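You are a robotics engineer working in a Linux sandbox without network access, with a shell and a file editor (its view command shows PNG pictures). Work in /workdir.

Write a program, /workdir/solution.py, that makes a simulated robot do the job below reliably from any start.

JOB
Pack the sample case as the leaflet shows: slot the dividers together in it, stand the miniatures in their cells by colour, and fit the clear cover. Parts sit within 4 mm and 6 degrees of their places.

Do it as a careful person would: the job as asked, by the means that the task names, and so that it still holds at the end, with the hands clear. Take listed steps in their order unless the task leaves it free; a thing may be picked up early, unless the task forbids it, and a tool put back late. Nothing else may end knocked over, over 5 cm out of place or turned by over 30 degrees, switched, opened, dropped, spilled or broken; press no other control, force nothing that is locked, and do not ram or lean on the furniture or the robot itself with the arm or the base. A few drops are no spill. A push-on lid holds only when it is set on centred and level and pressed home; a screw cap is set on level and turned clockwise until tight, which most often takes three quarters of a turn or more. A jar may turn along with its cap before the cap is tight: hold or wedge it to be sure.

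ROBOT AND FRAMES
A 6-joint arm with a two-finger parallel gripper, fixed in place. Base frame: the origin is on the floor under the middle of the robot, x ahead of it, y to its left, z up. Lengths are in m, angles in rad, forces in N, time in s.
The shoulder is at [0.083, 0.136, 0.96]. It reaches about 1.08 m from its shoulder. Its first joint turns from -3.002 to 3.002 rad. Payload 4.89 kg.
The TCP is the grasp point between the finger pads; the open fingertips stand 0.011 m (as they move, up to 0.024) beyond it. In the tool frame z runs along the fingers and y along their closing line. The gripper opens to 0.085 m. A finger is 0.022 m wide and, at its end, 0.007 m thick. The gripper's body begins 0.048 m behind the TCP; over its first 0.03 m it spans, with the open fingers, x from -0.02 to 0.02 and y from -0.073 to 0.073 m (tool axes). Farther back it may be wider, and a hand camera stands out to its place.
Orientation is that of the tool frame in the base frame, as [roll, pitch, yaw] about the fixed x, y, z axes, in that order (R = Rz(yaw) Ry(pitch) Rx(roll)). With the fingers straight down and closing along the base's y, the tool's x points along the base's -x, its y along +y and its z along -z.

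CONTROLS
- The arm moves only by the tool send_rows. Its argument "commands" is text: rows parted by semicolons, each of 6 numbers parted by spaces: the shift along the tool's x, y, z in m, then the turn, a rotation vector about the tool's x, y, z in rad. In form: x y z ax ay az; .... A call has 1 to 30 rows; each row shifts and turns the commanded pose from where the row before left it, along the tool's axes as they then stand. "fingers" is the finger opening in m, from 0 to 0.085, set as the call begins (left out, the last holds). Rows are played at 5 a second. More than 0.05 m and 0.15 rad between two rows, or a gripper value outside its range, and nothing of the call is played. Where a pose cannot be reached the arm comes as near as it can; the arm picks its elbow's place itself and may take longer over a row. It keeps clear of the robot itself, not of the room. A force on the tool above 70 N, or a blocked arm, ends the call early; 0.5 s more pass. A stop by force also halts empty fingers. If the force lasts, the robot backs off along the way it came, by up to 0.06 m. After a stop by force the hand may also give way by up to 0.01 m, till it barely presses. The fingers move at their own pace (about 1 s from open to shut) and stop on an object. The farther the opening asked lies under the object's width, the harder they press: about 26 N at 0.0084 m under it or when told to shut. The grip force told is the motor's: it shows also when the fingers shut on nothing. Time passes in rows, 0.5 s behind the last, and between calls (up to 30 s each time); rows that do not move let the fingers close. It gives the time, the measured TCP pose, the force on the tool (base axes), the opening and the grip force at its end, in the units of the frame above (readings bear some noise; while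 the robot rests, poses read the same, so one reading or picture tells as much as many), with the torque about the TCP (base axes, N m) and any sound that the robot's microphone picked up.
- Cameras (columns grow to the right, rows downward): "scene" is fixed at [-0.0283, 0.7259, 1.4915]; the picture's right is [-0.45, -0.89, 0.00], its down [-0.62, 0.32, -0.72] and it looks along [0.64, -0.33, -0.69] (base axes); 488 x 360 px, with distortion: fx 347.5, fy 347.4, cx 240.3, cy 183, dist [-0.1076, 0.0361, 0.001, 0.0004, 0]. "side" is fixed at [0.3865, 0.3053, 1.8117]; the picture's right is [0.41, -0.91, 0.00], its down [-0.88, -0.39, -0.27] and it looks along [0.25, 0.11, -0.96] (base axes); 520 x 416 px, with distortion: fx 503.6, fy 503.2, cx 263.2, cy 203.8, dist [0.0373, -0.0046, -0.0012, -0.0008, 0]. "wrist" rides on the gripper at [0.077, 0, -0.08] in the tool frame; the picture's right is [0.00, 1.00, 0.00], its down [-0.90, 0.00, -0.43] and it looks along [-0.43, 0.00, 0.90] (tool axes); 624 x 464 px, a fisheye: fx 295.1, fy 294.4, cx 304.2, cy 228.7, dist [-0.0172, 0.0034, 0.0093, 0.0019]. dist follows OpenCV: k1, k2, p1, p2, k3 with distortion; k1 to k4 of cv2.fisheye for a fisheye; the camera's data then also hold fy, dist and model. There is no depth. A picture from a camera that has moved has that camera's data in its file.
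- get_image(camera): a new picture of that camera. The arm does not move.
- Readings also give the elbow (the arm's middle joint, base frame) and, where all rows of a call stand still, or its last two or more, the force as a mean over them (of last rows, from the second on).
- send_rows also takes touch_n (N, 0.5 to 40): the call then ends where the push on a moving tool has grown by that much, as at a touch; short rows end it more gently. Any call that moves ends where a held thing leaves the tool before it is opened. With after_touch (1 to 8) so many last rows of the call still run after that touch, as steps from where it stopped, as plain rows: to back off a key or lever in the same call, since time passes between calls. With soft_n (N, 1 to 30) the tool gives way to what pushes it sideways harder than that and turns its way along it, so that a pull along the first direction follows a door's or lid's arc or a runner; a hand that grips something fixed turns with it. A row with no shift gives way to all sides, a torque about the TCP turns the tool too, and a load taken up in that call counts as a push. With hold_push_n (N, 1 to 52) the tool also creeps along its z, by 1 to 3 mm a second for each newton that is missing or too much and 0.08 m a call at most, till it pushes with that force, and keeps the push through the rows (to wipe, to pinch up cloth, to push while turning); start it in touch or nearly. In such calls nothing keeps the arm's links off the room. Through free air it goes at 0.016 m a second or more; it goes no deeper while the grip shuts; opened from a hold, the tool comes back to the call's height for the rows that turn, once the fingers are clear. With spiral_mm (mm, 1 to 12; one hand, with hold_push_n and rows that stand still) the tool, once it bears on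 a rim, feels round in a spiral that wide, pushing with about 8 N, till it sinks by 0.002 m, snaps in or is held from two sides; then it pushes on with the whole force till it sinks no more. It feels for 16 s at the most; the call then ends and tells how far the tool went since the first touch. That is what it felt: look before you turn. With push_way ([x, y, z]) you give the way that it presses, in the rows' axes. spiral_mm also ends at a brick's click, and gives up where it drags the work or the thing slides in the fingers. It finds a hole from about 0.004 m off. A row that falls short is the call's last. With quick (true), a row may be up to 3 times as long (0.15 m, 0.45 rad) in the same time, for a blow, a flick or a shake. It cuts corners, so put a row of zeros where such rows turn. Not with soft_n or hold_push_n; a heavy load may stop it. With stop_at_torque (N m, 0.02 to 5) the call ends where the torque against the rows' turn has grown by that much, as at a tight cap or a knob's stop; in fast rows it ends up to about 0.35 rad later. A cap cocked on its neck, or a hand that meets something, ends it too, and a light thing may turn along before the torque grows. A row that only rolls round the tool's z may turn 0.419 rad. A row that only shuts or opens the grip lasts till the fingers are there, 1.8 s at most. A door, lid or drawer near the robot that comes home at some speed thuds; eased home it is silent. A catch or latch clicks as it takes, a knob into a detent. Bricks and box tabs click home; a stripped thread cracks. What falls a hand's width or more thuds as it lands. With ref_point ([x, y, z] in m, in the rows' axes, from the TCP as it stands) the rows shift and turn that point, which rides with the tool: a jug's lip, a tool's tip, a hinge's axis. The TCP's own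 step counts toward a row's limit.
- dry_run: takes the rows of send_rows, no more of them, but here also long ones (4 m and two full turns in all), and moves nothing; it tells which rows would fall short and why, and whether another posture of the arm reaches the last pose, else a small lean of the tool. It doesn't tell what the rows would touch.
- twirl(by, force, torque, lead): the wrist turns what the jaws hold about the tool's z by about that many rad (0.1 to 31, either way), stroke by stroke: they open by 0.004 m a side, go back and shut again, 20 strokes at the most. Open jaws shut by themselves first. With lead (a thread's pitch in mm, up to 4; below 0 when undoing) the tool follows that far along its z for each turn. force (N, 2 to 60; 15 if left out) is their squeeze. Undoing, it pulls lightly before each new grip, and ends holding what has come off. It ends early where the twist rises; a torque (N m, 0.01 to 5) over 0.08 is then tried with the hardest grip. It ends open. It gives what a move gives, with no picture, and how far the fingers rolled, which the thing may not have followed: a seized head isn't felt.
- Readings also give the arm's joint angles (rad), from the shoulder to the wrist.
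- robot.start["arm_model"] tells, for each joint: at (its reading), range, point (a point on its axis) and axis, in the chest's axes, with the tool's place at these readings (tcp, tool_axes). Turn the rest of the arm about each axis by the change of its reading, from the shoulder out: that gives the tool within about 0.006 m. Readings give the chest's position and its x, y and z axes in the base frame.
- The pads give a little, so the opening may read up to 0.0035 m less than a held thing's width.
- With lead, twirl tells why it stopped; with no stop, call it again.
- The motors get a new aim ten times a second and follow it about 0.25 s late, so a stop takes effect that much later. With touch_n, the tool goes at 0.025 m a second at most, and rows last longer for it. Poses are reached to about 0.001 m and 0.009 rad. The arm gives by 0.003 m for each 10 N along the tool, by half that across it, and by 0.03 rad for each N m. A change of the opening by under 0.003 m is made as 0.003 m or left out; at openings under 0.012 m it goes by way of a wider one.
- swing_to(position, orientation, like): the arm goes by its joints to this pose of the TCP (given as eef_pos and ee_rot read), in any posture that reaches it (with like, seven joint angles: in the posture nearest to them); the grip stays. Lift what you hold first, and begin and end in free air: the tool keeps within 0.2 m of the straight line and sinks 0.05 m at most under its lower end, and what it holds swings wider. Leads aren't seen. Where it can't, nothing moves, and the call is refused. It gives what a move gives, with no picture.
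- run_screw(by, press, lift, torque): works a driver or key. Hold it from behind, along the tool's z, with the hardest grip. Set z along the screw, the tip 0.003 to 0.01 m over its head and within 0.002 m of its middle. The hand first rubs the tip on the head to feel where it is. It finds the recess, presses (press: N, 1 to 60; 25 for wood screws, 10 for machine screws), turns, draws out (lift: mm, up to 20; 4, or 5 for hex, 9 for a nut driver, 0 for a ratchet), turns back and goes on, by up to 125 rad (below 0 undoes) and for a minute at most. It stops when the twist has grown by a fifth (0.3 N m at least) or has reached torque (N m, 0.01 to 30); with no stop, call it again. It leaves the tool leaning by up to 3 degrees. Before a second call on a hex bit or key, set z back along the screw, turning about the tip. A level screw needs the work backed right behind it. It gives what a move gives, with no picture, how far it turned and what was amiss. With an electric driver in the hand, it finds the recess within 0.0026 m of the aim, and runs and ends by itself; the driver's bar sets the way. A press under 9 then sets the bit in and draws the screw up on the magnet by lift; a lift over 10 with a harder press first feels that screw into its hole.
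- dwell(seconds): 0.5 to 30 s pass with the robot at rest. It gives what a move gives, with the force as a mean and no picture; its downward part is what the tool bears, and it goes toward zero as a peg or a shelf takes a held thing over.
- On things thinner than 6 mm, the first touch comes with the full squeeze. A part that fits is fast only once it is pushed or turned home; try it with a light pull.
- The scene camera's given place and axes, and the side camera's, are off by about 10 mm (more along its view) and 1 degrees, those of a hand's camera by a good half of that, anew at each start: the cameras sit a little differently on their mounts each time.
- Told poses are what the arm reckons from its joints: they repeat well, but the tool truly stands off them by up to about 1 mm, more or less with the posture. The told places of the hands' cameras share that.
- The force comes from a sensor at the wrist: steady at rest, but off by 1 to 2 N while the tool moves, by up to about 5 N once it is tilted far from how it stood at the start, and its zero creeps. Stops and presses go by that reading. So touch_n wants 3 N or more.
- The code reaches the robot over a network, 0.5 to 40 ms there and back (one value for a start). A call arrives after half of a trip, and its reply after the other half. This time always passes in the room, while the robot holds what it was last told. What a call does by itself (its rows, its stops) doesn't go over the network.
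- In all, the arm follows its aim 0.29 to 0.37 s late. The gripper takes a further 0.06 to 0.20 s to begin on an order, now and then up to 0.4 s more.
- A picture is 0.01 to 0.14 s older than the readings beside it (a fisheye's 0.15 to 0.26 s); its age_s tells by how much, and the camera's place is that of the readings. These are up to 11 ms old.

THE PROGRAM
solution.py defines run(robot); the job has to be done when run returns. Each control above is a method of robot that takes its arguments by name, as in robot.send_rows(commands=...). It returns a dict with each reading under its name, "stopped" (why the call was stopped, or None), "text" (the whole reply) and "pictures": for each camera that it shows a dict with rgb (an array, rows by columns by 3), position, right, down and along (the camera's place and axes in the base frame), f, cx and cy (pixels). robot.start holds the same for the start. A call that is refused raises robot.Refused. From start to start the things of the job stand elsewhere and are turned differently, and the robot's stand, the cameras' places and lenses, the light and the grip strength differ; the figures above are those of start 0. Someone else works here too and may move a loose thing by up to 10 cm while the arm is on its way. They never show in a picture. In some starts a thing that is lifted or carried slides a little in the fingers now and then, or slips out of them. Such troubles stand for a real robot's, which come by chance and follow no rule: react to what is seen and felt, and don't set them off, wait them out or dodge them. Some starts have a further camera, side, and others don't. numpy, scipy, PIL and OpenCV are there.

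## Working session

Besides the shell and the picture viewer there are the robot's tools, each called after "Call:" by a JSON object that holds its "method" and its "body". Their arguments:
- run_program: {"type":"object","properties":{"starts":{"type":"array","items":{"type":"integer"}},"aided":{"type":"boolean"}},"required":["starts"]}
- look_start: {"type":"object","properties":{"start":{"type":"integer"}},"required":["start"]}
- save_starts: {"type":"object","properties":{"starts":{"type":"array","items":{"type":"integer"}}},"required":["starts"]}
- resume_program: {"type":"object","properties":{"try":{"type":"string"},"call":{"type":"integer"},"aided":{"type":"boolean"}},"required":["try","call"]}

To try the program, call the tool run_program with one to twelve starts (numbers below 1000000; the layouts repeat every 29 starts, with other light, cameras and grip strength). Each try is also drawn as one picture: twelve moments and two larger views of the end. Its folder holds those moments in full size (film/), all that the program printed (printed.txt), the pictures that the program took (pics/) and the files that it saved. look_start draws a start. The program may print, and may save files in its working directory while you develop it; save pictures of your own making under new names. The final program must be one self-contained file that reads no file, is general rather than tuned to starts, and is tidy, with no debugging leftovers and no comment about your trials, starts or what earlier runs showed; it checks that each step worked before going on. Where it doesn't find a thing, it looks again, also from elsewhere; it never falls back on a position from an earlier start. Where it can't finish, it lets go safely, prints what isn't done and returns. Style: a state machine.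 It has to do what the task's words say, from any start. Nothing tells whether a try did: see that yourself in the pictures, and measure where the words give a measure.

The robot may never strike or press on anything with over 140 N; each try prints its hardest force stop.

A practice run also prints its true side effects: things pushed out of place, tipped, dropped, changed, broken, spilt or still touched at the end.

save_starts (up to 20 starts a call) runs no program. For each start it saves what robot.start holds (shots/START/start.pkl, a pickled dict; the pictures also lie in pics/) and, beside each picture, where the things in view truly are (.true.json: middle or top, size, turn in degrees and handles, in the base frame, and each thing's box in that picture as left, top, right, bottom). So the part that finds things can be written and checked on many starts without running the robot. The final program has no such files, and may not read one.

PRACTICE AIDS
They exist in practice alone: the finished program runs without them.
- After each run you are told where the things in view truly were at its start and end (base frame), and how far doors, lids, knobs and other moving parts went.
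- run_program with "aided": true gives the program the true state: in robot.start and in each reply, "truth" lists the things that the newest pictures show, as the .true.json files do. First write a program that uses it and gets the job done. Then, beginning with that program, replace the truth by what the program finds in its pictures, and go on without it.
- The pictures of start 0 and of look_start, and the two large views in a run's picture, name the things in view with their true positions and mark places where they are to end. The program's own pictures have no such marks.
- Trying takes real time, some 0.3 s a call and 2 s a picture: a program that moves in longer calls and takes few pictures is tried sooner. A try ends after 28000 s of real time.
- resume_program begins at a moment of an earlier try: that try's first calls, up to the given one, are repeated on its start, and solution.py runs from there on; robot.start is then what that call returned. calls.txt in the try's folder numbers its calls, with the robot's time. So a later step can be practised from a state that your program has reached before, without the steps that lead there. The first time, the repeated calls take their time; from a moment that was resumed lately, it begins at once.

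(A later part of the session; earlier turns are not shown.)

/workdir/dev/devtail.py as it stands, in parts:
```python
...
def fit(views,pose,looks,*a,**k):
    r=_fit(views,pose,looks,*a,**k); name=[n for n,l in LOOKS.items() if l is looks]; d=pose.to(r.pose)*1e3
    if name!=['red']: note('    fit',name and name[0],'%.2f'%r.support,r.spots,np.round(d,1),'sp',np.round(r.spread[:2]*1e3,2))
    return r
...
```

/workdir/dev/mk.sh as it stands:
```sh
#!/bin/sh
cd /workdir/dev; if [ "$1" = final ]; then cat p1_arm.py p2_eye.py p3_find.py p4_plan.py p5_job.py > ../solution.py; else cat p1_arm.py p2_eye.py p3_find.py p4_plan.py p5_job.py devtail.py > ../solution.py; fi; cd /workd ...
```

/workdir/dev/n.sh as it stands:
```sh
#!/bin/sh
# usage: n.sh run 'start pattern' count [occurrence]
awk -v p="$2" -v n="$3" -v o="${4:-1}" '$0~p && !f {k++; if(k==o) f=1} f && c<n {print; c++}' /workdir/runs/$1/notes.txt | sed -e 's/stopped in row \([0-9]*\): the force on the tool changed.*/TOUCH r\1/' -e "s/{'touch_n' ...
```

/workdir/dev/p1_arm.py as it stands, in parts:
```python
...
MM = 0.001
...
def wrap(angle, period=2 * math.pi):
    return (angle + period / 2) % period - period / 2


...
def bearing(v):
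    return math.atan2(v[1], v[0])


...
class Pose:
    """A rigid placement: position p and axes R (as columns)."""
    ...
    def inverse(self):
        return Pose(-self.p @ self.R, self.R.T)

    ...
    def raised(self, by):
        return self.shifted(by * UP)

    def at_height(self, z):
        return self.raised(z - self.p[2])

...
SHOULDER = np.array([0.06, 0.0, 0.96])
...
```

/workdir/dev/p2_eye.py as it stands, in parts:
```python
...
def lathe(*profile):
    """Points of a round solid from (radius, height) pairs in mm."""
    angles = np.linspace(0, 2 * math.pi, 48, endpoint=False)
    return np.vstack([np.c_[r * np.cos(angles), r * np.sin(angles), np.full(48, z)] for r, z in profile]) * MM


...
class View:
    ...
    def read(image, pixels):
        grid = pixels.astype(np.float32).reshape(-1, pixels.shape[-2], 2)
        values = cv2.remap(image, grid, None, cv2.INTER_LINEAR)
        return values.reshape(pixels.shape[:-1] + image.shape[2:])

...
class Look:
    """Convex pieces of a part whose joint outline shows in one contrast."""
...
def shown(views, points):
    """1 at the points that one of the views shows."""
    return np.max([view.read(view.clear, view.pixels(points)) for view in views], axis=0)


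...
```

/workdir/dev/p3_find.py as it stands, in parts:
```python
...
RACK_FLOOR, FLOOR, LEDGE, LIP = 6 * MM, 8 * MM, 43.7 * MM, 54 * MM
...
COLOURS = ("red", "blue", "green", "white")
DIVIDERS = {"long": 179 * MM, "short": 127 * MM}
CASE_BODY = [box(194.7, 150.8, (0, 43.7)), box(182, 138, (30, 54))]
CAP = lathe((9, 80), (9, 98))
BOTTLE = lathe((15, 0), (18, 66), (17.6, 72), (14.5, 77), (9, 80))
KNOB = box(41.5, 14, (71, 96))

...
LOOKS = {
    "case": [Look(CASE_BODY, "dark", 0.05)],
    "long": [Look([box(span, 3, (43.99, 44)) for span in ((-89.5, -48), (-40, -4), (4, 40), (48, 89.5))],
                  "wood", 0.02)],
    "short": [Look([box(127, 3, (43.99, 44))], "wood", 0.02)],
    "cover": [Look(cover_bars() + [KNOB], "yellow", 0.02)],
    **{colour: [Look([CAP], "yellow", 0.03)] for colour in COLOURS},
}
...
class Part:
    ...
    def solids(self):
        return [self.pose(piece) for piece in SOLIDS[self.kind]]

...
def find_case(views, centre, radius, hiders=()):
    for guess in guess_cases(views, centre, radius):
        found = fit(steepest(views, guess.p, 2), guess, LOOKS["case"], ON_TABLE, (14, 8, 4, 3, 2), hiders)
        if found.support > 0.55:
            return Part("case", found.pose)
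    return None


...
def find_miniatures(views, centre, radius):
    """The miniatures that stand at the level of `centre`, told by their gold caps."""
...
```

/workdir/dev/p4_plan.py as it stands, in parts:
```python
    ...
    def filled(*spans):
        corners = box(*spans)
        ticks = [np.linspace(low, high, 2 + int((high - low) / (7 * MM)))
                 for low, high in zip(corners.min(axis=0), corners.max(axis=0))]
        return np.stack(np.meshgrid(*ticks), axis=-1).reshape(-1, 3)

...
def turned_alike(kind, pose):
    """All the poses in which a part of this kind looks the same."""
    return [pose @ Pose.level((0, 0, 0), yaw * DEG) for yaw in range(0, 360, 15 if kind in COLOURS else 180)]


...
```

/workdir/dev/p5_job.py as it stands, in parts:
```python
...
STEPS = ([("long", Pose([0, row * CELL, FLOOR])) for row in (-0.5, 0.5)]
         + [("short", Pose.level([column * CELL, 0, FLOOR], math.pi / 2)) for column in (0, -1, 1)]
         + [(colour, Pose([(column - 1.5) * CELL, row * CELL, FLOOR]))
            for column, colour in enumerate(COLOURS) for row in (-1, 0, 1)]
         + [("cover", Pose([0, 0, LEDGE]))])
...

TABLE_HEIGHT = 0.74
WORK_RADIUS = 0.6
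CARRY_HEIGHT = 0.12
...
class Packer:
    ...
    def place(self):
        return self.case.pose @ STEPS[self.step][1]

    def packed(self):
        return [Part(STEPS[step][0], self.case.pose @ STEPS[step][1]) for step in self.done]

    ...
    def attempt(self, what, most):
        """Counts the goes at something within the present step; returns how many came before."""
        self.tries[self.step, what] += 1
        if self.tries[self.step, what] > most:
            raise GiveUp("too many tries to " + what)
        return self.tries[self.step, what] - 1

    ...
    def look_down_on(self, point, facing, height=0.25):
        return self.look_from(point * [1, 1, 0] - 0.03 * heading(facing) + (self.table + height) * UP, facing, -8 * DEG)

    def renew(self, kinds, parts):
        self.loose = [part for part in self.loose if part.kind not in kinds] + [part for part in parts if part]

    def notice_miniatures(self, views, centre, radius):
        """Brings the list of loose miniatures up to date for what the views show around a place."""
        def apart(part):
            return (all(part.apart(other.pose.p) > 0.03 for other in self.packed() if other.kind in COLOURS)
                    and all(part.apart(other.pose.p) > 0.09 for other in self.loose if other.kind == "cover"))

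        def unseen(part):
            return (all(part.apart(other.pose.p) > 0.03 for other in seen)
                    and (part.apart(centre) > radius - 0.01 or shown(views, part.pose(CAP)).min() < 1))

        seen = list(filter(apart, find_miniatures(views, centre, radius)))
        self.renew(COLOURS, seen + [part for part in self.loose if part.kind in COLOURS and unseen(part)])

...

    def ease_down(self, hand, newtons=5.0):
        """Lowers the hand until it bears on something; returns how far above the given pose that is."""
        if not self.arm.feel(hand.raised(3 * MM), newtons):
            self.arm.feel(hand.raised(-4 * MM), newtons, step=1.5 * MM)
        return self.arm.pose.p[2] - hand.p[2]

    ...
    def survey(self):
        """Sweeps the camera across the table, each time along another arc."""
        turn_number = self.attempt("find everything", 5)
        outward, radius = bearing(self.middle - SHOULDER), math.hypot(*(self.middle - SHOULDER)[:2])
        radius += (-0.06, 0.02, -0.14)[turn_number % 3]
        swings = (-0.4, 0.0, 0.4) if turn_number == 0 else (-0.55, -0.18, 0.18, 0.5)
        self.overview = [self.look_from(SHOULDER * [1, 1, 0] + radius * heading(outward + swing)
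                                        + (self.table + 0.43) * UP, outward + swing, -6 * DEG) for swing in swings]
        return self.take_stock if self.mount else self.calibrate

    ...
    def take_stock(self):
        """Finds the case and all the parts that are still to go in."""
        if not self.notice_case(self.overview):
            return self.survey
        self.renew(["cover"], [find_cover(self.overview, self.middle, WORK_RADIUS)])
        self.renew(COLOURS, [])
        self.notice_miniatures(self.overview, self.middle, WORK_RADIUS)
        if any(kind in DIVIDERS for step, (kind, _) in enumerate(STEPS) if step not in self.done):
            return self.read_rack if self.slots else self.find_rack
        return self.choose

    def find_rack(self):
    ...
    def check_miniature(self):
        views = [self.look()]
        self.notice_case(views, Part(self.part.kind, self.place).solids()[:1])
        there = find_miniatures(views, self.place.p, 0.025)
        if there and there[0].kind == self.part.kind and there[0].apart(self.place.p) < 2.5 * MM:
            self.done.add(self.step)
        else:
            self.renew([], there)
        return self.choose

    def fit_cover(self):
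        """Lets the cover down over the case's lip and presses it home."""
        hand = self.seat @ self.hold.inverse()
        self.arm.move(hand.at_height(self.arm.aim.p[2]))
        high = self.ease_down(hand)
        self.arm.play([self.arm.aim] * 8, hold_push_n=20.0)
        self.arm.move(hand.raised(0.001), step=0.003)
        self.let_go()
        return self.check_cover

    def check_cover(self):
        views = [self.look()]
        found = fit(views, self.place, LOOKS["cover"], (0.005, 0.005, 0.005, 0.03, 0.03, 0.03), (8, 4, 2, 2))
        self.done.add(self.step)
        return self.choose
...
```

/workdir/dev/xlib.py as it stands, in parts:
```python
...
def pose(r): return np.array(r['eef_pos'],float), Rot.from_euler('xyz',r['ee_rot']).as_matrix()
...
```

```bash
cd /workdir/dev; python3 - <<'E'
s=open('p3_find.py').read()
s=s.replace('''    **{colour: [Look([CAP], "yellow", 0.03)] for colour in COLOURS},''','''    **{colour: [Look([CAP_FACE], "yellow", 0.03)] for colour in COLOURS},''')
s=s.replace('''CAP = lathe((9, 80), (9, 98))
''','''CAP = lathe((9, 80), (9, 98))
CAP_FACE = lathe((9, 97))
''')
open('p3_find.py','w').write(s)
s=open('p5_job.py').read()
a=s.index("    def notice_miniatures(self")
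b=s.index("    def ease_down(self")
s=s[:a]+'''    def in_case(self, point, margin=0.0):
        return bool((np.abs(self.case.pose.inverse()(point)[:2]) < CASE_INSIDE / 2 + margin).all())

    def notice_miniatures(self, views, centre, radius):
        """Brings the list of loose miniatures up to date for what the views show around a place."""
        def loose(part):
            return (all(part.apart(other.pose.p) > 0.02 for other in self.packed() if other.kind in COLOURS)
                    and all(part.apart(other.pose.p) > 0.07 for other in self.loose if other.kind == "cover"))

        def unseen(part):
            return (all(part.apart(other.pose.p) > 0.03 for other in seen)
                    and (part.apart(centre) > radius - 0.01 or shown(views, part.pose(CAP)).min() < 1))

        seen = []
        for inside in (False, True):
            level = Pose(centre).at_height(self.table + inside * FLOOR).p
            seen += [part for part in find_miniatures(views, level, radius)
                     if self.in_case(part.pose.p, 0.01) == inside and loose(part)]
        self.renew(COLOURS, seen + [part for part in self.loose if part.kind in COLOURS and unseen(part)])

    def notice_case(self, views, carried=()):
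        """Brings the case's pose up to date; False if the views don't show it."""
        hiders = [part.solids()[0] for part in self.packed() + self.loose if part.kind in COLOURS] + list(carried)
        looks = LOOKS["case"]
        caps = [STEPS[step][1](CAP_FACE) for step in self.done if STEPS[step][0] in COLOURS]
        if len(caps) == 12:
            looks, hiders = [Look(caps, "yellow", 0.03)], carried

        def fitted(pose):
            found = fit(views, pose, looks, (0.01, 0.01, 0, 0, 0, 0.05), (8, 4, 2, 2), hiders)
            return found if found.support > (0.7 if len(caps) < 12 else 0.4) and found.spread[:2].max() < MM else None

        found = fitted(self.case.pose) or find_case(views, self.case.pose.p, 0.15, carried)
        if found:
            self.case = Part("case", min(turned_alike("case", found.pose),
                                         key=lambda pose: abs(wrap(pose.yaw - self.case.pose.yaw))))
        return bool(found)

'''+s[b:]
s=s.replace('''TABLE_HEIGHT = 0.74
''','''CASE_INSIDE = np.array([173, 128.5]) * MM
TABLE_HEIGHT = 0.74
''')
s=s.replace('''        there = find_miniatures(views, self.place.p, 0.025)
        if there and there[0].kind == self.part.kind and there[0].apart(self.place.p) < 2.5 * MM:
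            self.done.add(self.step)
        else:
            self.renew([], there)
        return self.choose
''','''        there = find_miniatures(views, self.place.p, 0.025)
        if there and there[0].kind == self.part.kind and there[0].apart(self.place.p) < 2.5 * MM:
            self.done.add(self.step)
            return self.choose
        return self.inspect

    def inspect(self):
        """Looks into the case from straight above and notes which cells are rightly filled."""
        self.attempt("inspect the case", 8)
        views = [self.look_down_on(self.case.pose.p, bearing(self.case.pose.p - SHOULDER), 0.28)]
        if not self.notice_case(views):
            return self.survey
        there = find_miniatures(views, self.case.pose.raised(FLOOR).p, 0.1)
        for step, (kind, spot) in enumerate(STEPS):
            if kind in COLOURS:
                self.done.discard(step)
                if any(part.kind == kind and part.apart(self.case.pose(spot.p)) < 2.8 * MM for part in there):
                    self.done.add(step)
        self.notice_miniatures(views, self.case.pose.p, 0.12)
        return self.choose
''')
s=s.replace('''        if any(kind in DIVIDERS for step, (kind, _) in enumerate(STEPS) if step not in self.done):
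            return self.read_rack if self.slots else self.find_rack
        return self.choose
''','''        if any(kind in DIVIDERS for step, (kind, _) in enumerate(STEPS) if step not in self.done):
            return self.read_rack if self.slots else self.find_rack
        return self.inspect
''')
s=s.replace('"find everything", 5)','"find everything", 3)')
open('p5_job.py','w').write(s)
E
./mk.sh
```

```text
1288 ../solution.py
```

Call:
{"method": "run_program", "body": {"starts": [0,1,3,4,5,7,8,9,10,11], "aided": true}}

```text
start 0: the program ran to its end; ended at 405 s after 233 calls; force stops 0; side effects: none; picture: runs/011_start0/film.png
truly, at the start (base frame, m): sample case middle [0.655, 0.373, 0.767], turned 109.0 degrees; long divider middle [0.935, 0.309, 0.768], turned -45.0 degrees; long divider middle [0.962, 0.326, 0.768], turned -45.0 degrees; short divider middle [0.877, 0.241, 0.768], turned -45.0 degrees; short divider middle [0.898, 0.262, 0.768], turned -45.0 degrees; short divider middle [0.919, 0.283, 0.768], turned -45.0 degrees; red miniature middle [0.584, 0.626, 0.789], turned 144.0 degrees; red miniature middle [0.332, 0.69, 0.789], turned 51.0 degrees; red miniature middle [0.562, 0.508, 0.789], turned 58.0 degrees; blue miniature middle [0.326, 0.58, 0.789], turned -39.0 degrees; blue miniature middle [0.379, 0.499, 0.789], turned -74.0 degrees; blue miniature middle [0.469, 0.642, 0.789], turned -63.0 degrees; green miniature middle [0.519, 0.693, 0.789], turned -127.0 degrees; green miniature middle [0.728, 0.515, 0.789], turned -108.0 degrees; green miniature middle [0.523, 0.577, 0.789], turned -57.0 degrees; white miniature middle [0.434, 0.759, 0.789], turned -20.0 degrees
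truly, at the end (base frame, m): sample case middle [0.654, 0.375, 0.767], turned 109.0 degrees; long divider middle [0.633, 0.367, 0.77], turned 109.0 degrees; long divider middle [0.675, 0.381, 0.77], turned 109.0 degrees; short divider middle [0.654, 0.374, 0.77], turned 19.0 degrees; short divider middle [0.639, 0.415, 0.77], turned 19.0 degrees; short divider middle [0.915, 0.287, 0.768], turned -45.0 degrees; red miniature middle [0.584, 0.626, 0.789], turned 144.0 degrees; red miniature middle [0.332, 0.69, 0.789], turned 51.0 degrees; red miniature middle [0.562, 0.508, 0.789], turned 58.0 degrees; blue miniature middle [0.326, 0.58, 0.789], turned -39.0 degrees; blue miniature middle [0.379, 0.499, 0.789], turned -74.0 degrees; blue miniature middle [0.469, 0.642, 0.789], turned -63.0 degrees; green miniature middle [0.519, 0.693, 0.789], turned -127.0 degrees; green miniature middle [0.728, 0.515, 0.789], turned -108.0 degrees; green miniature middle [0.523, 0.577, 0.789], turned -57.0 degrees; white miniature middle [0.434, 0.759, 0.789], turned -20.0 degrees
Cannot finish: too many tries to find everything
Not in place: short divider, red miniature, red miniature, red miniature, blue miniature, blue miniature, blue miniature, green miniature, green miniature, green miniature, white miniature, white miniature, white miniature, cover
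calls 233 pics 50 real 285 repeats {'carry1': 2, 'approach3': 2, 'take3': 2, 'carry3': 2, 'survey3': 2, 'take_stock3': 2, 'choose3': 2, 'approach4': 3, 'take4': 3, 'carry4': 5, 'put_back4': 3, 'survey4': 4, 'take_stock4': 3, 'read_rack4': 2, 'choose4': 2}

start 1: the program ran to its end; ended at 573 s after 324 calls; force stops 0; side effects: none; picture: runs/011_start1/film.png
truly, at the start (base frame, m): sample case middle [0.616, 0.464, 0.767], turned 27.0 degrees; long divider middle [0.87, 0.375, 0.768], turned -45.0 degrees; long divider middle [0.891, 0.396, 0.768], turned -45.0 degrees; short divider middle [0.806, 0.311, 0.768], turned -45.0 degrees; short divider middle [0.827, 0.332, 0.768], turned -45.0 degrees; short divider middle [0.849, 0.354, 0.768], turned -45.0 degrees; red miniature middle [0.385, 0.69, 0.789], turned 82.0 degrees; red miniature middle [0.298, 0.681, 0.789], turned -10.0 degrees; red miniature middle [0.573, 0.635, 0.789], turned 114.0 degrees; blue miniature middle [0.247, 0.588, 0.789], turned 24.0 degrees; blue miniature middle [0.305, 0.546, 0.789], turned 73.0 degrees; blue miniature middle [0.529, 0.819, 0.789], turned -11.0 degrees; green miniature middle [0.339, 0.749, 0.789], turned -36.0 degrees; green miniature middle [0.493, 0.727, 0.789], turned -45.0 degrees; green miniature middle [0.492, 0.556, 0.789], turned 100.0 degrees; white miniature middle [0.47, 0.864, 0.789], turned 179.0 degrees
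truly, at the end (base frame, m): sample case middle [0.615, 0.463, 0.767], turned 28.0 degrees; long divider middle [0.626, 0.445, 0.77], turned 28.0 degrees; long divider middle [0.605, 0.483, 0.77], turned 28.0 degrees; short divider middle [0.616, 0.463, 0.77], turned 118.0 degrees; short divider middle [0.577, 0.443, 0.77], turned 118.0 degrees; short divider middle [0.654, 0.485, 0.77], turned 118.0 degrees; red miniature middle [0.557, 0.433, 0.797], turned 44.0 degrees; red miniature middle [0.536, 0.472, 0.797], turned -53.0 degrees; red miniature middle [0.577, 0.395, 0.797], turned 91.0 degrees; blue miniature middle [0.596, 0.453, 0.797], turned -21.0 degrees; blue miniature middle [0.616, 0.414, 0.797], turned 35.0 degrees; blue miniature middle [0.577, 0.492, 0.797], turned -44.0 degrees; green miniature middle [0.615, 0.512, 0.797], turned -78.0 degrees; green miniature middle [0.636, 0.474, 0.797], turned -78.0 degrees; green miniature middle [0.655, 0.435, 0.797], turned 75.0 degrees; white miniature middle [0.655, 0.533, 0.797], turned 157.0 degrees
The case is packed and covered.
calls 324 pics 65 real 405 repeats {'carry2': 2, 'choose10': 2, 'approach13': 2, 'choose13': 2}

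start 3: the program ran to its end; ended at 717 s after 404 calls; force stops 0; side effects: none; picture: runs/011_start3/film.png
truly, at the start (base frame, m): sample case middle [0.671, 0.369, 0.767], turned 12.0 degrees; long divider middle [0.94, 0.304, 0.768], turned -45.0 degrees; long divider middle [0.962, 0.326, 0.768], turned -45.0 degrees; short divider middle [0.877, 0.241, 0.768], turned -45.0 degrees; short divider middle [0.898, 0.262, 0.768], turned -45.0 degrees; short divider middle [0.919, 0.283, 0.768], turned -45.0 degrees; red miniature middle [0.452, 0.69, 0.789], turned -93.0 degrees; red miniature middle [0.308, 0.573, 0.789], turned -44.0 degrees; red miniature middle [0.623, 0.55, 0.789], turned -11.0 degrees; blue miniature middle [0.324, 0.642, 0.789], turned 40.0 degrees; blue miniature middle [0.374, 0.498, 0.789], turned -39.0 degrees; blue miniature middle [0.528, 0.615, 0.789], turned 10.0 degrees; green miniature middle [0.499, 0.75, 0.789], turned 42.0 degrees; green miniature middle [0.641, 0.627, 0.789], turned -33.0 degrees; green miniature middle [0.543, 0.522, 0.789], turned -61.0 degrees; white miniature middle [0.394, 0.73, 0.789], turned -49.0 degrees
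truly, at the end (base frame, m): sample case middle [0.672, 0.371, 0.767], turned 12.0 degrees; long divider middle [0.677, 0.35, 0.77], turned 12.0 degrees; long divider middle [0.668, 0.393, 0.77], turned -168.0 degrees; short divider middle [0.672, 0.371, 0.77], turned 102.0 degrees; short divider middle [0.629, 0.362, 0.77], turned 102.0 degrees; short divider middle [0.715, 0.38, 0.77], turned 102.0 degrees; red miniature middle [0.609, 0.357, 0.797], turned -166.0 degrees; red miniature middle [0.599, 0.399, 0.797], turned -150.0 degrees; red miniature middle [0.617, 0.313, 0.797], turned -43.0 degrees; blue miniature middle [0.642, 0.41, 0.797], turned 0.0 degrees; blue miniature middle [0.652, 0.367, 0.797], turned -69.0 degrees; blue miniature middle [0.662, 0.324, 0.797], turned -30.0 degrees; green miniature middle [0.502, 0.747, 0.789], turned -137.0 degrees; green miniature middle [0.695, 0.377, 0.797], turned -52.0 degrees; green miniature middle [0.704, 0.333, 0.797], turned -96.0 degrees; white miniature middle [0.394, 0.73, 0.789], turned -49.0 degrees
Cannot finish: too many tries to find everything
Not in place: green miniature, green miniature, white miniature, white miniature, white miniature, cover
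calls 404 pics 90 real 491 repeats {'approach6': 3, 'take6': 3, 'carry6': 4, 'stand_in6': 3, 'check_miniature6': 2, 'inspect6': 2, 'choose6': 3, 'approach7': 2, 'take7': 2, 'carry7': 2, 'choose7': 2, 'approach11': 4, 'take11': 4, 'carry11': 9, 'stand_in11': 6, 'choose11': 4, 'put_back11': 3, 'survey11': 4, 'take_stock11': 3, 'inspect11': 3}

start 4: the program ran to its end; ended at 554 s after 318 calls; force stops 0; side effects: none; picture: runs/011_start4/film.png
truly, at the start (base frame, m): sample case middle [0.654, 0.435, 0.767], turned -99.0 degrees; long divider middle [0.87, 0.304, 0.768], turned -45.0 degrees; long divider middle [0.891, 0.325, 0.768], turned -45.0 degrees; short divider middle [0.806, 0.24, 0.768], turned -45.0 degrees; short divider middle [0.827, 0.262, 0.768], turned -45.0 degrees; short divider middle [0.849, 0.283, 0.768], turned -45.0 degrees; red miniature middle [0.436, 0.623, 0.789], turned -122.0 degrees; red miniature middle [0.288, 0.667, 0.789], turned 13.0 degrees; red miniature middle [0.46, 0.54, 0.789], turned -134.0 degrees; blue miniature middle [0.233, 0.587, 0.789], turned -94.0 degrees; blue miniature middle [0.309, 0.487, 0.789], turned -40.0 degrees; blue miniature middle [0.516, 0.659, 0.789], turned -79.0 degrees; green miniature middle [0.415, 0.717, 0.789], turned 19.0 degrees; green miniature middle [0.565, 0.576, 0.789], turned 71.0 degrees; green miniature middle [0.481, 0.372, 0.789], turned -53.0 degrees; white miniature middle [0.524, 0.735, 0.789], turned -137.0 degrees
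truly, at the end (base frame, m): sample case middle [0.655, 0.437, 0.767], turned -99.0 degrees; long divider middle [0.634, 0.441, 0.77], turned 81.0 degrees; long divider middle [0.677, 0.434, 0.77], turned 81.0 degrees; short divider middle [0.649, 0.394, 0.77], turned -9.0 degrees; short divider middle [0.655, 0.437, 0.77], turned -9.0 degrees; short divider middle [0.663, 0.481, 0.77], turned -10.0 degrees; red miniature middle [0.666, 0.503, 0.797], turned -145.0 degrees; red miniature middle [0.709, 0.495, 0.797], turned -24.0 degrees; red miniature middle [0.623, 0.51, 0.797], turned -152.0 degrees; blue miniature middle [0.703, 0.452, 0.797], turned -147.0 degrees; blue miniature middle [0.659, 0.461, 0.797], turned -83.0 degrees; blue miniature middle [0.615, 0.468, 0.797], turned -99.0 degrees; green miniature middle [0.696, 0.409, 0.797], turned -25.0 degrees; green miniature middle [0.652, 0.416, 0.797], turned 42.0 degrees; green miniature middle [0.609, 0.422, 0.797], turned -74.0 degrees; white miniature middle [0.688, 0.367, 0.797], turned -174.0 degrees
The case is packed and covered.
calls 318 pics 61 real 376 repeats {'carry2': 2, 'approach15': 2, 'choose15': 2}

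start 5: the program ran to its end; ended at 528 s after 318 calls; force stops 0; side effects: none; picture: runs/011_start5/film.png
truly, at the start (base frame, m): sample case middle [0.509, 0.454, 0.767], turned 42.0 degrees; long divider middle [0.799, 0.375, 0.768], turned -45.0 degrees; long divider middle [0.82, 0.396, 0.768], turned -45.0 degrees; short divider middle [0.735, 0.311, 0.768], turned -45.0 degrees; short divider middle [0.756, 0.333, 0.768], turned -45.0 degrees; short divider middle [0.778, 0.354, 0.768], turned -46.0 degrees; red miniature middle [0.333, 0.699, 0.789], turned 156.0 degrees; red miniature middle [0.192, 0.729, 0.789], turned -53.0 degrees; red miniature middle [0.441, 0.617, 0.789], turned 101.0 degrees; blue miniature middle [0.179, 0.61, 0.789], turned -49.0 degrees; blue miniature middle [0.239, 0.536, 0.789], turned 161.0 degrees; blue miniature middle [0.408, 0.776, 0.789], turned -136.0 degrees; green miniature middle [0.258, 0.781, 0.789], turned -124.0 degrees; green miniature middle [0.52, 0.641, 0.789], turned -133.0 degrees; green miniature middle [0.335, 0.544, 0.789], turned 66.0 degrees; white miniature middle [0.349, 0.862, 0.789], turned -31.0 degrees
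truly, at the end (base frame, m): sample case middle [0.506, 0.453, 0.767], turned 41.0 degrees; long divider middle [0.521, 0.437, 0.77], turned 41.0 degrees; long divider middle [0.491, 0.47, 0.77], turned 41.0 degrees; short divider middle [0.506, 0.453, 0.77], turned -48.0 degrees; short divider middle [0.473, 0.425, 0.77], turned -48.0 degrees; short divider middle [0.539, 0.482, 0.77], turned -48.0 degrees; red miniature middle [0.459, 0.411, 0.797], turned 114.0 degrees; red miniature middle [0.429, 0.444, 0.797], turned -92.0 degrees; red miniature middle [0.487, 0.379, 0.797], turned 68.0 degrees; blue miniature middle [0.462, 0.473, 0.797], turned -87.0 degrees; blue miniature middle [0.519, 0.407, 0.797], turned 115.0 degrees; blue miniature middle [0.491, 0.438, 0.797], turned -176.0 degrees; green miniature middle [0.495, 0.501, 0.797], turned -158.0 degrees; green miniature middle [0.552, 0.435, 0.797], turned -161.0 degrees; green miniature middle [0.524, 0.468, 0.797], turned 44.0 degrees; white miniature middle [0.555, 0.497, 0.797], turned -62.0 degrees
Cannot finish: too many tries to find everything
Not in place: white miniature, cover
calls 318 pics 70 real 367 repeats {'approach13': 2, 'choose13': 2, 'approach14': 2, 'choose14': 2, 'approach15': 2, 'choose15': 2, 'survey16': 4, 'take_stock16': 3, 'inspect16': 2, 'choose16': 2}

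start 7: the program ran to its end; ended at 210 s after 107 calls; force stops 0; side effects: none; picture: runs/011_start7/film.png
truly, at the start (base frame, m): sample case middle [0.69, 0.529, 0.767], turned 110.0 degrees; long divider middle [0.907, 0.408, 0.768], turned -45.0 degrees; long divider middle [0.926, 0.431, 0.768], turned -45.0 degrees; short divider middle [0.841, 0.346, 0.768], turned -45.0 degrees; short divider middle [0.863, 0.368, 0.768], turned -45.0 degrees; short divider middle [0.884, 0.389, 0.768], turned -45.0 degrees; red miniature middle [0.526, 0.706, 0.789], turned -13.0 degrees; red miniature middle [0.298, 0.67, 0.789], turned 6.0 degrees; red miniature middle [0.463, 0.655, 0.789], turned -115.0 degrees; blue miniature middle [0.226, 0.723, 0.789], turned -80.0 degrees; blue miniature middle [0.419, 0.594, 0.789], turned 78.0 degrees; blue miniature middle [0.536, 0.787, 0.789], turned -25.0 degrees; green miniature middle [0.327, 0.836, 0.789], turned -2.0 degrees; green miniature middle [0.593, 0.739, 0.789], turned 68.0 degrees; green miniature middle [0.491, 0.436, 0.789], turned -164.0 degrees; white miniature middle [0.442, 0.836, 0.789], turned -13.0 degrees
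truly, at the end (base frame, m): sample case middle [0.689, 0.53, 0.767], turned 110.0 degrees; long divider middle [0.668, 0.523, 0.77], turned 110.0 degrees; long divider middle [0.911, 0.417, 0.784], turned -46.0 degrees; short divider middle [0.841, 0.346, 0.768], turned -45.0 degrees; short divider middle [0.863, 0.368, 0.768], turned -45.0 degrees; short divider middle [0.884, 0.389, 0.768], turned -45.0 degrees; red miniature middle [0.526, 0.706, 0.789], turned -13.0 degrees; red miniature middle [0.298, 0.67, 0.789], turned 6.0 degrees; red miniature middle [0.463, 0.655, 0.789], turned -115.0 degrees; blue miniature middle [0.226, 0.723, 0.789], turned -80.0 degrees; blue miniature middle [0.419, 0.594, 0.789], turned 78.0 degrees; blue miniature middle [0.536, 0.787, 0.789], turned -25.0 degrees; green miniature middle [0.327, 0.836, 0.789], turned -2.0 degrees; green miniature middle [0.593, 0.739, 0.789], turned 68.0 degrees; green miniature middle [0.491, 0.436, 0.789], turned -164.0 degrees; white miniature middle [0.442, 0.836, 0.789], turned -13.0 degrees
Cannot finish: too many tries to find everything
Not in place: long divider, short divider, short divider, short divider, red miniature, red miniature, red miniature, blue miniature, blue miniature, blue miniature, green miniature, green miniature, green miniature, white miniature, white miniature, white miniature, cover
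calls 107 pics 31 real 150 repeats {'carry1': 4, 'slot_in1': 2, 'survey1': 4, 'take_stock1': 3, 'read_rack1': 3, 'choose1': 3}

start 8: the program ran to its end; ended at 59 s after 33 calls; force stops 0; side effects: none; picture: runs/011_start8/film.png
truly, at the start (base frame, m): sample case middle [0.728, 0.364, 0.767], turned 108.0 degrees; long divider middle [0.94, 0.233, 0.768], turned -45.0 degrees; long divider middle [0.962, 0.255, 0.768], turned -45.0 degrees; short divider middle [0.877, 0.17, 0.768], turned -45.0 degrees; short divider middle [0.898, 0.191, 0.768], turned -45.0 degrees; short divider middle [0.919, 0.212, 0.768], turned -45.0 degrees; red miniature middle [0.46, 0.444, 0.789], turned 173.0 degrees; red miniature middle [0.327, 0.616, 0.789], turned -1.0 degrees; red miniature middle [0.577, 0.3, 0.789], turned -115.0 degrees; blue miniature middle [0.248, 0.548, 0.789], turned 132.0 degrees; blue miniature middle [0.333, 0.427, 0.789], turned -127.0 degrees; blue miniature middle [0.606, 0.615, 0.789], turned 0.0 degrees; green miniature middle [0.425, 0.686, 0.789], turned -131.0 degrees; green miniature middle [0.661, 0.526, 0.789], turned -70.0 degrees; green miniature middle [0.508, 0.395, 0.789], turned -91.0 degrees; white miniature middle [0.559, 0.663, 0.789], turned 82.0 degrees
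truly, at the end (base frame, m): sample case middle [0.728, 0.364, 0.767], turned 108.0 degrees; long divider middle [0.94, 0.233, 0.768], turned -45.0 degrees; long divider middle [0.962, 0.255, 0.768], turned -45.0 degrees; short divider middle [0.877, 0.17, 0.768], turned -45.0 degrees; short divider middle [0.898, 0.191, 0.768], turned -45.0 degrees; short divider middle [0.919, 0.212, 0.768], turned -45.0 degrees; red miniature middle [0.46, 0.444, 0.789], turned 173.0 degrees; red miniature middle [0.327, 0.616, 0.789], turned -1.0 degrees; red miniature middle [0.577, 0.3, 0.789], turned -115.0 degrees; blue miniature middle [0.248, 0.548, 0.789], turned 132.0 degrees; blue miniature middle [0.333, 0.427, 0.789], turned -127.0 degrees; blue miniature middle [0.606, 0.615, 0.789], turned 0.0 degrees; green miniature middle [0.425, 0.686, 0.789], turned -131.0 degrees; green miniature middle [0.661, 0.526, 0.789], turned -70.0 degrees; green miniature middle [0.508, 0.395, 0.789], turned -91.0 degrees; white miniature middle [0.559, 0.663, 0.789], turned 82.0 degrees
Cannot finish: too many tries to find everything
Not in place: long divider, long divider, short divider, short divider, short divider, red miniature, red miniature, red miniature, blue miniature, blue miniature, blue miniature, green miniature, green miniature, green miniature, white miniature, white miniature, white miniature, cover
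calls 33 pics 16 real 43 repeats {'surveyNone': 4, 'take_stockNone': 3}

start 9: the program ran to its end; ended at 527 s after 316 calls; force stops 0; side effects: none; picture: runs/011_start9/film.png
truly, at the start (base frame, m): sample case middle [0.648, 0.289, 0.767], turned -43.0 degrees; long divider middle [0.905, 0.198, 0.768], turned -45.0 degrees; long divider middle [0.926, 0.22, 0.768], turned -45.0 degrees; short divider middle [0.841, 0.135, 0.768], turned -45.0 degrees; short divider middle [0.863, 0.156, 0.768], turned -45.0 degrees; short divider middle [0.884, 0.177, 0.768], turned -45.0 degrees; red miniature middle [0.444, 0.511, 0.789], turned 54.0 degrees; red miniature middle [0.398, 0.638, 0.789], turned -39.0 degrees; red miniature middle [0.64, 0.467, 0.789], turned -67.0 degrees; blue miniature middle [0.269, 0.483, 0.789], turned -166.0 degrees; blue miniature middle [0.299, 0.395, 0.789], turned 175.0 degrees; blue miniature middle [0.583, 0.618, 0.789], turned -144.0 degrees; green miniature middle [0.339, 0.588, 0.789], turned -47.0 degrees; green miniature middle [0.497, 0.548, 0.789], turned 92.0 degrees; green miniature middle [0.473, 0.327, 0.789], turned 173.0 degrees; white miniature middle [0.458, 0.689, 0.789], turned 134.0 degrees
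truly, at the end (base frame, m): sample case middle [0.649, 0.291, 0.767], turned -42.0 degrees; long divider middle [0.634, 0.275, 0.77], turned -42.0 degrees; long divider middle [0.664, 0.307, 0.77], turned -42.0 degrees; short divider middle [0.649, 0.291, 0.77], turned 48.0 degrees; short divider middle [0.616, 0.32, 0.77], turned 48.0 degrees; short divider middle [0.681, 0.261, 0.77], turned 47.0 degrees; red miniature middle [0.603, 0.334, 0.797], turned 24.0 degrees; red miniature middle [0.631, 0.366, 0.797], turned -84.0 degrees; red miniature middle [0.575, 0.303, 0.797], turned -89.0 degrees; blue miniature middle [0.634, 0.306, 0.797], turned 142.0 degrees; blue miniature middle [0.665, 0.339, 0.797], turned 133.0 degrees; blue miniature middle [0.604, 0.273, 0.797], turned -177.0 degrees; green miniature middle [0.696, 0.307, 0.797], turned -95.0 degrees; green miniature middle [0.667, 0.277, 0.797], turned 55.0 degrees; green miniature middle [0.637, 0.244, 0.797], turned 152.0 degrees; white miniature middle [0.728, 0.277, 0.797], turned 90.0 degrees
The case is packed and covered.
calls 316 pics 61 real 373 repeats {'carry3': 2, 'approach16': 2, 'choose16': 2}

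start 10: the program ran to its end; ended at 629 s after 374 calls; force stops 0; side effects: none; picture: runs/011_start10/film.png
truly, at the start (base frame, m): sample case middle [0.556, 0.422, 0.767], turned 165.0 degrees; long divider middle [0.834, 0.339, 0.768], turned -45.0 degrees; long divider middle [0.856, 0.361, 0.768], turned -45.0 degrees; short divider middle [0.768, 0.279, 0.768], turned -45.0 degrees; short divider middle [0.792, 0.297, 0.768], turned -45.0 degrees; short divider middle [0.813, 0.318, 0.768], turned -45.0 degrees; red miniature middle [0.481, 0.604, 0.789], turned -19.0 degrees; red miniature middle [0.364, 0.691, 0.789], turned 76.0 degrees; red miniature middle [0.415, 0.643, 0.789], turned 147.0 degrees; blue miniature middle [0.219, 0.744, 0.789], turned -118.0 degrees; blue miniature middle [0.247, 0.53, 0.789], turned 15.0 degrees; blue miniature middle [0.468, 0.713, 0.789], turned 84.0 degrees; green miniature middle [0.28, 0.675, 0.789], turned 57.0 degrees; green miniature middle [0.533, 0.645, 0.789], turned 33.0 degrees; green miniature middle [0.417, 0.521, 0.789], turned -72.0 degrees; white miniature middle [0.415, 0.755, 0.789], turned -145.0 degrees
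truly, at the end (base frame, m): sample case middle [0.554, 0.422, 0.767], turned 166.0 degrees; long divider middle [0.549, 0.401, 0.77], turned -14.0 degrees; long divider middle [0.56, 0.443, 0.77], turned -14.0 degrees; short divider middle [0.554, 0.422, 0.77], turned 76.0 degrees; short divider middle [0.512, 0.433, 0.77], turned 76.0 degrees; short divider middle [0.596, 0.411, 0.77], turned 75.0 degrees; red miniature middle [0.483, 0.395, 0.797], turned -56.0 degrees; red miniature middle [0.504, 0.48, 0.797], turned 25.0 degrees; red miniature middle [0.494, 0.439, 0.797], turned 103.0 degrees; blue miniature middle [0.543, 0.47, 0.797], turned -165.0 degrees; blue miniature middle [0.522, 0.384, 0.797], turned -24.0 degrees; blue miniature middle [0.533, 0.427, 0.797], turned 55.0 degrees; green miniature middle [0.575, 0.418, 0.797], turned 16.0 degrees; green miniature middle [0.564, 0.374, 0.797], turned 10.0 degrees; green miniature middle [0.587, 0.46, 0.797], turned -97.0 degrees; white miniature middle [0.629, 0.448, 0.797], turned -179.0 degrees
The case is packed and covered.
calls 374 pics 77 real 452 repeats {'approach4': 5, 'choose4': 5, 'carry4': 2, 'approach5': 2, 'take5': 2, 'carry5': 2, 'stand_in5': 2, 'check_miniature5': 2, 'choose5': 2, 'approach6': 2, 'take6': 2, 'carry6': 2, 'stand_in6': 2, 'check_miniature6': 2, 'choose6': 2, 'approach7': 2, 'take7': 2, 'carry7': 2, 'stand_in7': 2, 'check_miniature7': 2, 'choose7': 2, 'choose13': 2}

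start 11: the program ran to its end; ended at 296 s after 181 calls; force stops 0; side effects: none; picture: runs/011_start11/film.png
truly, at the start (base frame, m): sample case middle [0.682, 0.444, 0.767], turned -142.0 degrees; long divider middle [0.94, 0.304, 0.768], turned -45.0 degrees; long divider middle [0.962, 0.326, 0.768], turned -45.0 degrees; short divider middle [0.877, 0.241, 0.768], turned -45.0 degrees; short divider middle [0.898, 0.262, 0.768], turned -45.0 degrees; short divider middle [0.919, 0.283, 0.768], turned -45.0 degrees; red miniature middle [0.487, 0.628, 0.789], turned -26.0 degrees; red miniature middle [0.299, 0.677, 0.789], turned -106.0 degrees; red miniature middle [0.553, 0.555, 0.789], turned 39.0 degrees; blue miniature middle [0.318, 0.573, 0.789], turned -164.0 degrees; blue miniature middle [0.37, 0.497, 0.789], turned 110.0 degrees; blue miniature middle [0.608, 0.669, 0.789], turned -47.0 degrees; green miniature middle [0.457, 0.698, 0.789], turned 5.0 degrees; green miniature middle [0.581, 0.615, 0.789], turned -136.0 degrees; green miniature middle [0.496, 0.346, 0.789], turned -60.0 degrees; white miniature middle [0.423, 0.812, 0.789], turned -115.0 degrees
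truly, at the end (base frame, m): sample case middle [0.955, 0.322, 0.817], turned -47.0 degrees; long divider middle [0.938, 0.307, 0.82], turned -47.0 degrees; long divider middle [0.962, 0.325, 0.768], turned -45.0 degrees; short divider middle [0.877, 0.241, 0.768], turned -45.0 degrees; short divider middle [0.898, 0.262, 0.768], turned -45.0 degrees; short divider middle [0.919, 0.282, 0.768], turned -45.0 degrees; red miniature middle [0.487, 0.628, 0.789], turned -26.0 degrees; red miniature middle [0.299, 0.677, 0.789], turned -106.0 degrees; red miniature middle [0.553, 0.555, 0.789], turned 39.0 degrees; blue miniature middle [0.318, 0.573, 0.789], turned -164.0 degrees; blue miniature middle [0.37, 0.497, 0.789], turned 110.0 degrees; blue miniature middle [0.608, 0.669, 0.789], turned -47.0 degrees; green miniature middle [0.457, 0.698, 0.789], turned 5.0 degrees; green miniature middle [0.581, 0.615, 0.789], turned -136.0 degrees; green miniature middle [0.496, 0.346, 0.789], turned -60.0 degrees; white miniature middle [0.423, 0.812, 0.789], turned -115.0 degrees
Cannot finish: too many tries to find everything
Not in place: long divider, long divider, short divider, short divider, short divider, red miniature, red miniature, red miniature, blue miniature, blue miniature, blue miniature, green miniature, green miniature, green miniature, white miniature, white miniature, white miniature, cover
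calls 181 pics 38 real 231 repeats {'approach0': 3, 'take0': 3, 'carry0': 12, 'slot_in0': 5, 'put_back0': 3, 'survey0': 4, 'take_stock0': 3, 'read_rack0': 2, 'choose0': 2}
```

```bash
cd /workdir; dev/n.sh 011_start11 "STATE approach 0" 62 | grep -v PIC | cut -c1-120; echo; grep -A8 "STATE take_stock" runs/011_start8/notes.txt | grep fit | head -8; grep -A12 "STATE calibrate" runs/011_start8/notes.txt | grep fit
```

```text
STATE approach 0 long
 #21 t42 8 {'fingers': 0.016} [939.9 304.2 840.6] F [ 0.48 0.29 -0.05] w16.5 
 fit long 0.95 107 [-0.8 0.3 0. 0. 0. 7.9] sp [0.29 0.11]
 minis [] 0
 minis [] 0
STATE take 0 long
 #23 t44 2 [940. 304.2 825.2] F [0.3 0.3 0.4] w16.5 
 #24 t46 7 t5.0 [939.6 304.3 790.5] F [0. 0.4 0.6] w16.5 
 #25 t47 1 {'fingers': 0.0} [939.7 304.3 790.6] F [-0.02 0.35 0.52] w2.7 
 #26 t48 3 [940. 304.4 810.5] F [ 0.4 -0.2 -0.2] w2.7 
STATE carry 0 long
 #27 t53 20 [672.1 462.8 856.9] F [ 0.42 0.39 -0.34] w2.7 
 fit case 1.00 190 [ 0. 0.1 0. 0. 0. -1.5] sp [0.07 0.09]
 fit [] 0.43 63 [ 0. 2.1 0. 24.7 0. -14. ] sp [0. 0.24]
 fit [] 0.47 64 [ 0.6 0.2 0. -0. 0. -3.2] sp [0.3 0.21]
STATE slot_in 0 long
 #29 t54 1 [666.1 460. 855.9] F [ 0. 0. -0.1] w2.7 
 #30 t56 5 t5.0 [667.4 460.3 841.2] F [-0.2 -0.1 0.1] w2.7 
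 #31 t57 4 [670.4 462.4 841.8] F [-2.7 -2.4 1. ] w2.7 
 #32 t59 5 t5.0 [668.9 461.2 836.7] F [-2.1 -1.1 3.2] w2.7 
 #33 t60 1 [668.8 461.3 836.7] F [-1. -0.6 3.4] w3.2 
 #34 t61 9 t6.0 [668.7 461.3 835.6] F [ 0.1 0.4 -0.2] w3.2 TOUCH r3
 ease_down -> 43.0 mm
 #35 t62 1 [666.6 460.3 835.9] F [0.3 0.5 0. ] w3.2 
 #36 t64 9 t6.0 [667.4 460.5 821.1] F [ 0.2 0. -0.1] w2.7 TOUCH r6
 ease_down -> 28.5 mm
 #37 t64 1 [667.5 460.4 821.4] F [-2.5 -1.1 0.2] w2.7 
 #38 t66 6 t6.0 [667.6 460.3 821.3] F [-3.3 -1.8 1.6] w2.7 TOUCH r3
 ease_down -> 28.7 mm
 #39 t66 1 [668.8 460.7 821.8] F [-3. -0.9 1.2] w3.2 
 #40 t67 6 t6.0 [669.2 460.4 821.1] F [ 0.1 0. -0.4] w2.7 TOUCH r3
 ease_down -> 28.5 mm
 #41 t68 1 [667.7 462.3 821.2] F [-0.2 0. 0. ] w2.7 
 #42 t69 6 t6.0 [667.5 462.1 820.1] F [ 0. -0.1 0.8] w2.7 TOUCH r3
 ease_down -> 27.5 mm
 #43 t71 3 [668.1 462.3 832. ] F [ 0.5 0.4 -0.5] w2.7 
STATE carry 0 long
 #44 t73 8 [672. 463.4 856.6] F [ 0.49 0.39 -0.44] w2.7 
 fit case 1.00 186 [ -5.3 -0.7 0. 0. 0. -18. ] sp [0.08 0.09]
 fit [] 0.38 64 [-0. 1.5 0. 3.7 0. 9.4] sp [0. 0.26]
 fit [] 0.44 57 [-0. -0. 0. -0. -0. 0.9] sp [0.95 0.28]
STATE carry 0 long
 #46 t76 8 [668.7 463.4 856.9] F [ 0.13 0.12 -0.36] w2.7 
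 fit case 0.90 180 [-0.9 0. 0. 0. 0. -1.2] sp [0.15 0.1 ]
 fit [] 0.52 56 [ 0. -0.1 -0. 9. -0. 6.7] sp [0. 0.27]
 fit [] 0.54 57 [ 0.6 -0. 0. -0. -0. -0.7] sp [0.41 0.26]
STATE slot_in 0 long
 #48 t77 1 [665.3 460.9 854.9] F [ 0. 0.2 -0.3] w2.7 
 #49 t78 5 t5.0 [665.8 461.1 840.9] F [0.4 0.1 0.1] w2.7 
 #50 t80 4 [662.6 458.4 840.5] F [ 0.1 0.4 -0.3] w2.7 
 #51 t82 5 t5.0 [664.1 460.3 834.8] F [-0.3 0.1 0.3] w2.7 
 #52 t82 1 [664.1 460.3 834.8] F [-0.2 0. -0.4] w2.7 
 #53 t84 8 t6.0 [664.6 460.4 816.4] F [0.3 0.8 0.9] w2.7 TOUCH r7
 ease_down -> 23.7 mm
 #54 t85 1 [664.6 460.4 817. ] F [0.2 0.5 1.6] w2.7 
 #55 t86 5 t6.0 [664.7 460.3 816.1] F [0.6 0.4 0.5] w2.7 TOUCH r3
 ease_down -> 23.4 mm
 #56 t87 1 [663.9 459.1 816.2] F [0.1 0.6 0.4] w2.7 

    fit case 0.49 288 [ 3.5  2.1  0.   0.   0.  -0.1] sp [0.28 0.26]
    fit case 0.43 235 [  0.3  -1.2   0.    0.    0.  -53.5] sp [0.29 0.24]
    fit case 0.22 230 [  4.7  -3.    0.    0.    0.  -49.7] sp [0.95 0.36]
    fit case 0.24 233 [ 0.3 -3.7  0.   0.   0.  55.9] sp [0.82 0.41]
    fit case 0.39 363 [ 0.3 -0.2  0.   0.   0.   2.2] sp [0.28 0.21]
    fit case 0.49 239 [ 3.5 -0.8  0.   0.   0.  36.5] sp [0.28 0.21]
    fit case 0.20 233 [ 13.1  -3.2   0.    0.    0.  -50.9] sp [1.17 0.4 ]
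    fit case 0.20 242 [-5.  -3.4  0.   0.   0.  36.2] sp [1.13 0.32]
    fit case 0.74 954 [  1.6  -5.1  -0.5   0.    0.  -53.2] sp [0.11 0.07]
```

```bash
cd /workdir; for s in 0 7; do echo == $s; grep "STATE carry\|fit case\|STATE put\|left the\|STATE slot\|STATE survey\|ease_\|STATE press" runs/011_start$s/notes.txt | sed 's/  */ /g' | cut -c1-90 | sed -n '1,48p' | tail -32; done
```

```text
== 0
STATE press_divider 1 long
 ease_down -> -0.9 mm
STATE carry 2 short
 fit case 0.55 184 [-1.4 0.1 0. 0. 0. -4.9] sp [0.14 0.13]
 fit case 0.55 185 [ -2.3 1.2 0. 0. 0. -31.3] sp [0.14 0.13]
STATE slot_in 2 short
 ease_down -> 19.3 mm
 ease_down -> 18.1 mm
 ease_down -> -0.0 mm
STATE press_divider 2 short
 ease_down -> -0.5 mm
STATE carry 3 short
 fit case 0.54 179 [-0.4 -2.1 0. 0. 0. 0.4] sp [0.15 0.16]
 fit case 0.55 183 [ -0.9 -1.6 0. 0. 0. -31. ] sp [0.16 0.16]
 fit case 0.07 136 [ 15.1 -1.7 0. 0. 0. 148.5] sp [1.42 0.41]
 fit case 0.22 175 [ 1.7 0.7 0. 0. 0. -23. ] sp [0.32 0.42]
STATE put_back 3 short
 ease_down -> 16.0 mm
 ease_down -> 0.1 mm
STATE survey 3 short
 fit case 0.68 325 [ 0.9 -2.9 0. 0. 0. 1.5] sp [0.25 0.16]
 fit case 0.44 230 [ -1.9 7.6 0. 0. 0. -30.7] sp [0.27 0.24]
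 fit case 0.38 233 [-1.9 -0.9 0. 0. 0. 58.7] sp [1.55 0.27]
 fit case 0.13 232 [ -0. 4.6 0. 0. 0. -31.9] sp [0.98 0.46]
STATE survey 3 short
 fit case 0.68 386 [ 0.3 -3.3 0. 0. 0. 2.3] sp [0.27 0.14]
 fit case 0.77 239 [ -1.8 -0.5 0. 0. 0. -28.5] sp [0.29 0.15]
STATE carry 3 short
 fit case 0.57 176 [-0.6 1.1 0. 0. 0. -1.2] sp [0.14 0.13]
 fit case 0.57 179 [ 0.7 -1. 0. 0. 0. 57.5] sp [0.14 0.13]
STATE slot_in 3 short
 ease_down -> 0.1 mm
== 7
STATE survey None None
 fit case 0.93 916 [ 0.4 -6.5 0.5 0. 0. 7.2] sp [0.07 0.05]
 fit case 0.89 245 [0.8 0.1 0. 0. 0. 0.8] sp [0.26 0.19]
STATE carry 0 long
 fit case 0.98 206 [-1.4 -0.2 0. 0. 0. -1.6] sp [0.07 0.08]
STATE slot_in 0 long
 ease_down -> 0.1 mm
STATE press_divider 0 long
 ease_down -> -0.7 mm
STATE carry 1 long
 fit case 1.00 142 [ 0.1 0.2 0. 0. 0. -3.9] sp [0.11 0.13]
STATE carry 1 long
 fit case 1.00 135 [ 0.3 -0.4 0. 0. 0. 0.7] sp [0.11 0.12]
STATE slot_in 1 long
STATE carry 1 long
 fit case 1.00 134 [-0.4 0.1 0. 0. 0. 1.3] sp [0.11 0.12]
STATE slot_in 1 long
STATE carry 1 long
 fit case 1.00 133 [ 0.2 0. 0. 0. 0. -0.1] sp [0.11 0.12]
STATE put_back 1 long
 ease_down -> 31.9 mm
 ease_down -> 31.8 mm
 ease_down -> 31.8 mm
 ease_down -> 31.9 mm
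 ease_down -> 31.8 mm
STATE survey 1 long
 fit case 0.89 280 [ 0.4 -0.3 0. 0. 0. -1.1] sp [0.22 0.18]
STATE survey 1 long
 fit case 0.84 357 [-0.1 0.7 0. 0. 0. -0.4] sp [0.2 0.22]
STATE survey 1 long
 fit case 0.79 326 [ 0.2 -0.8 0. 0. 0. 0.7] sp [0.24 0.24]
STATE survey 1 long
```

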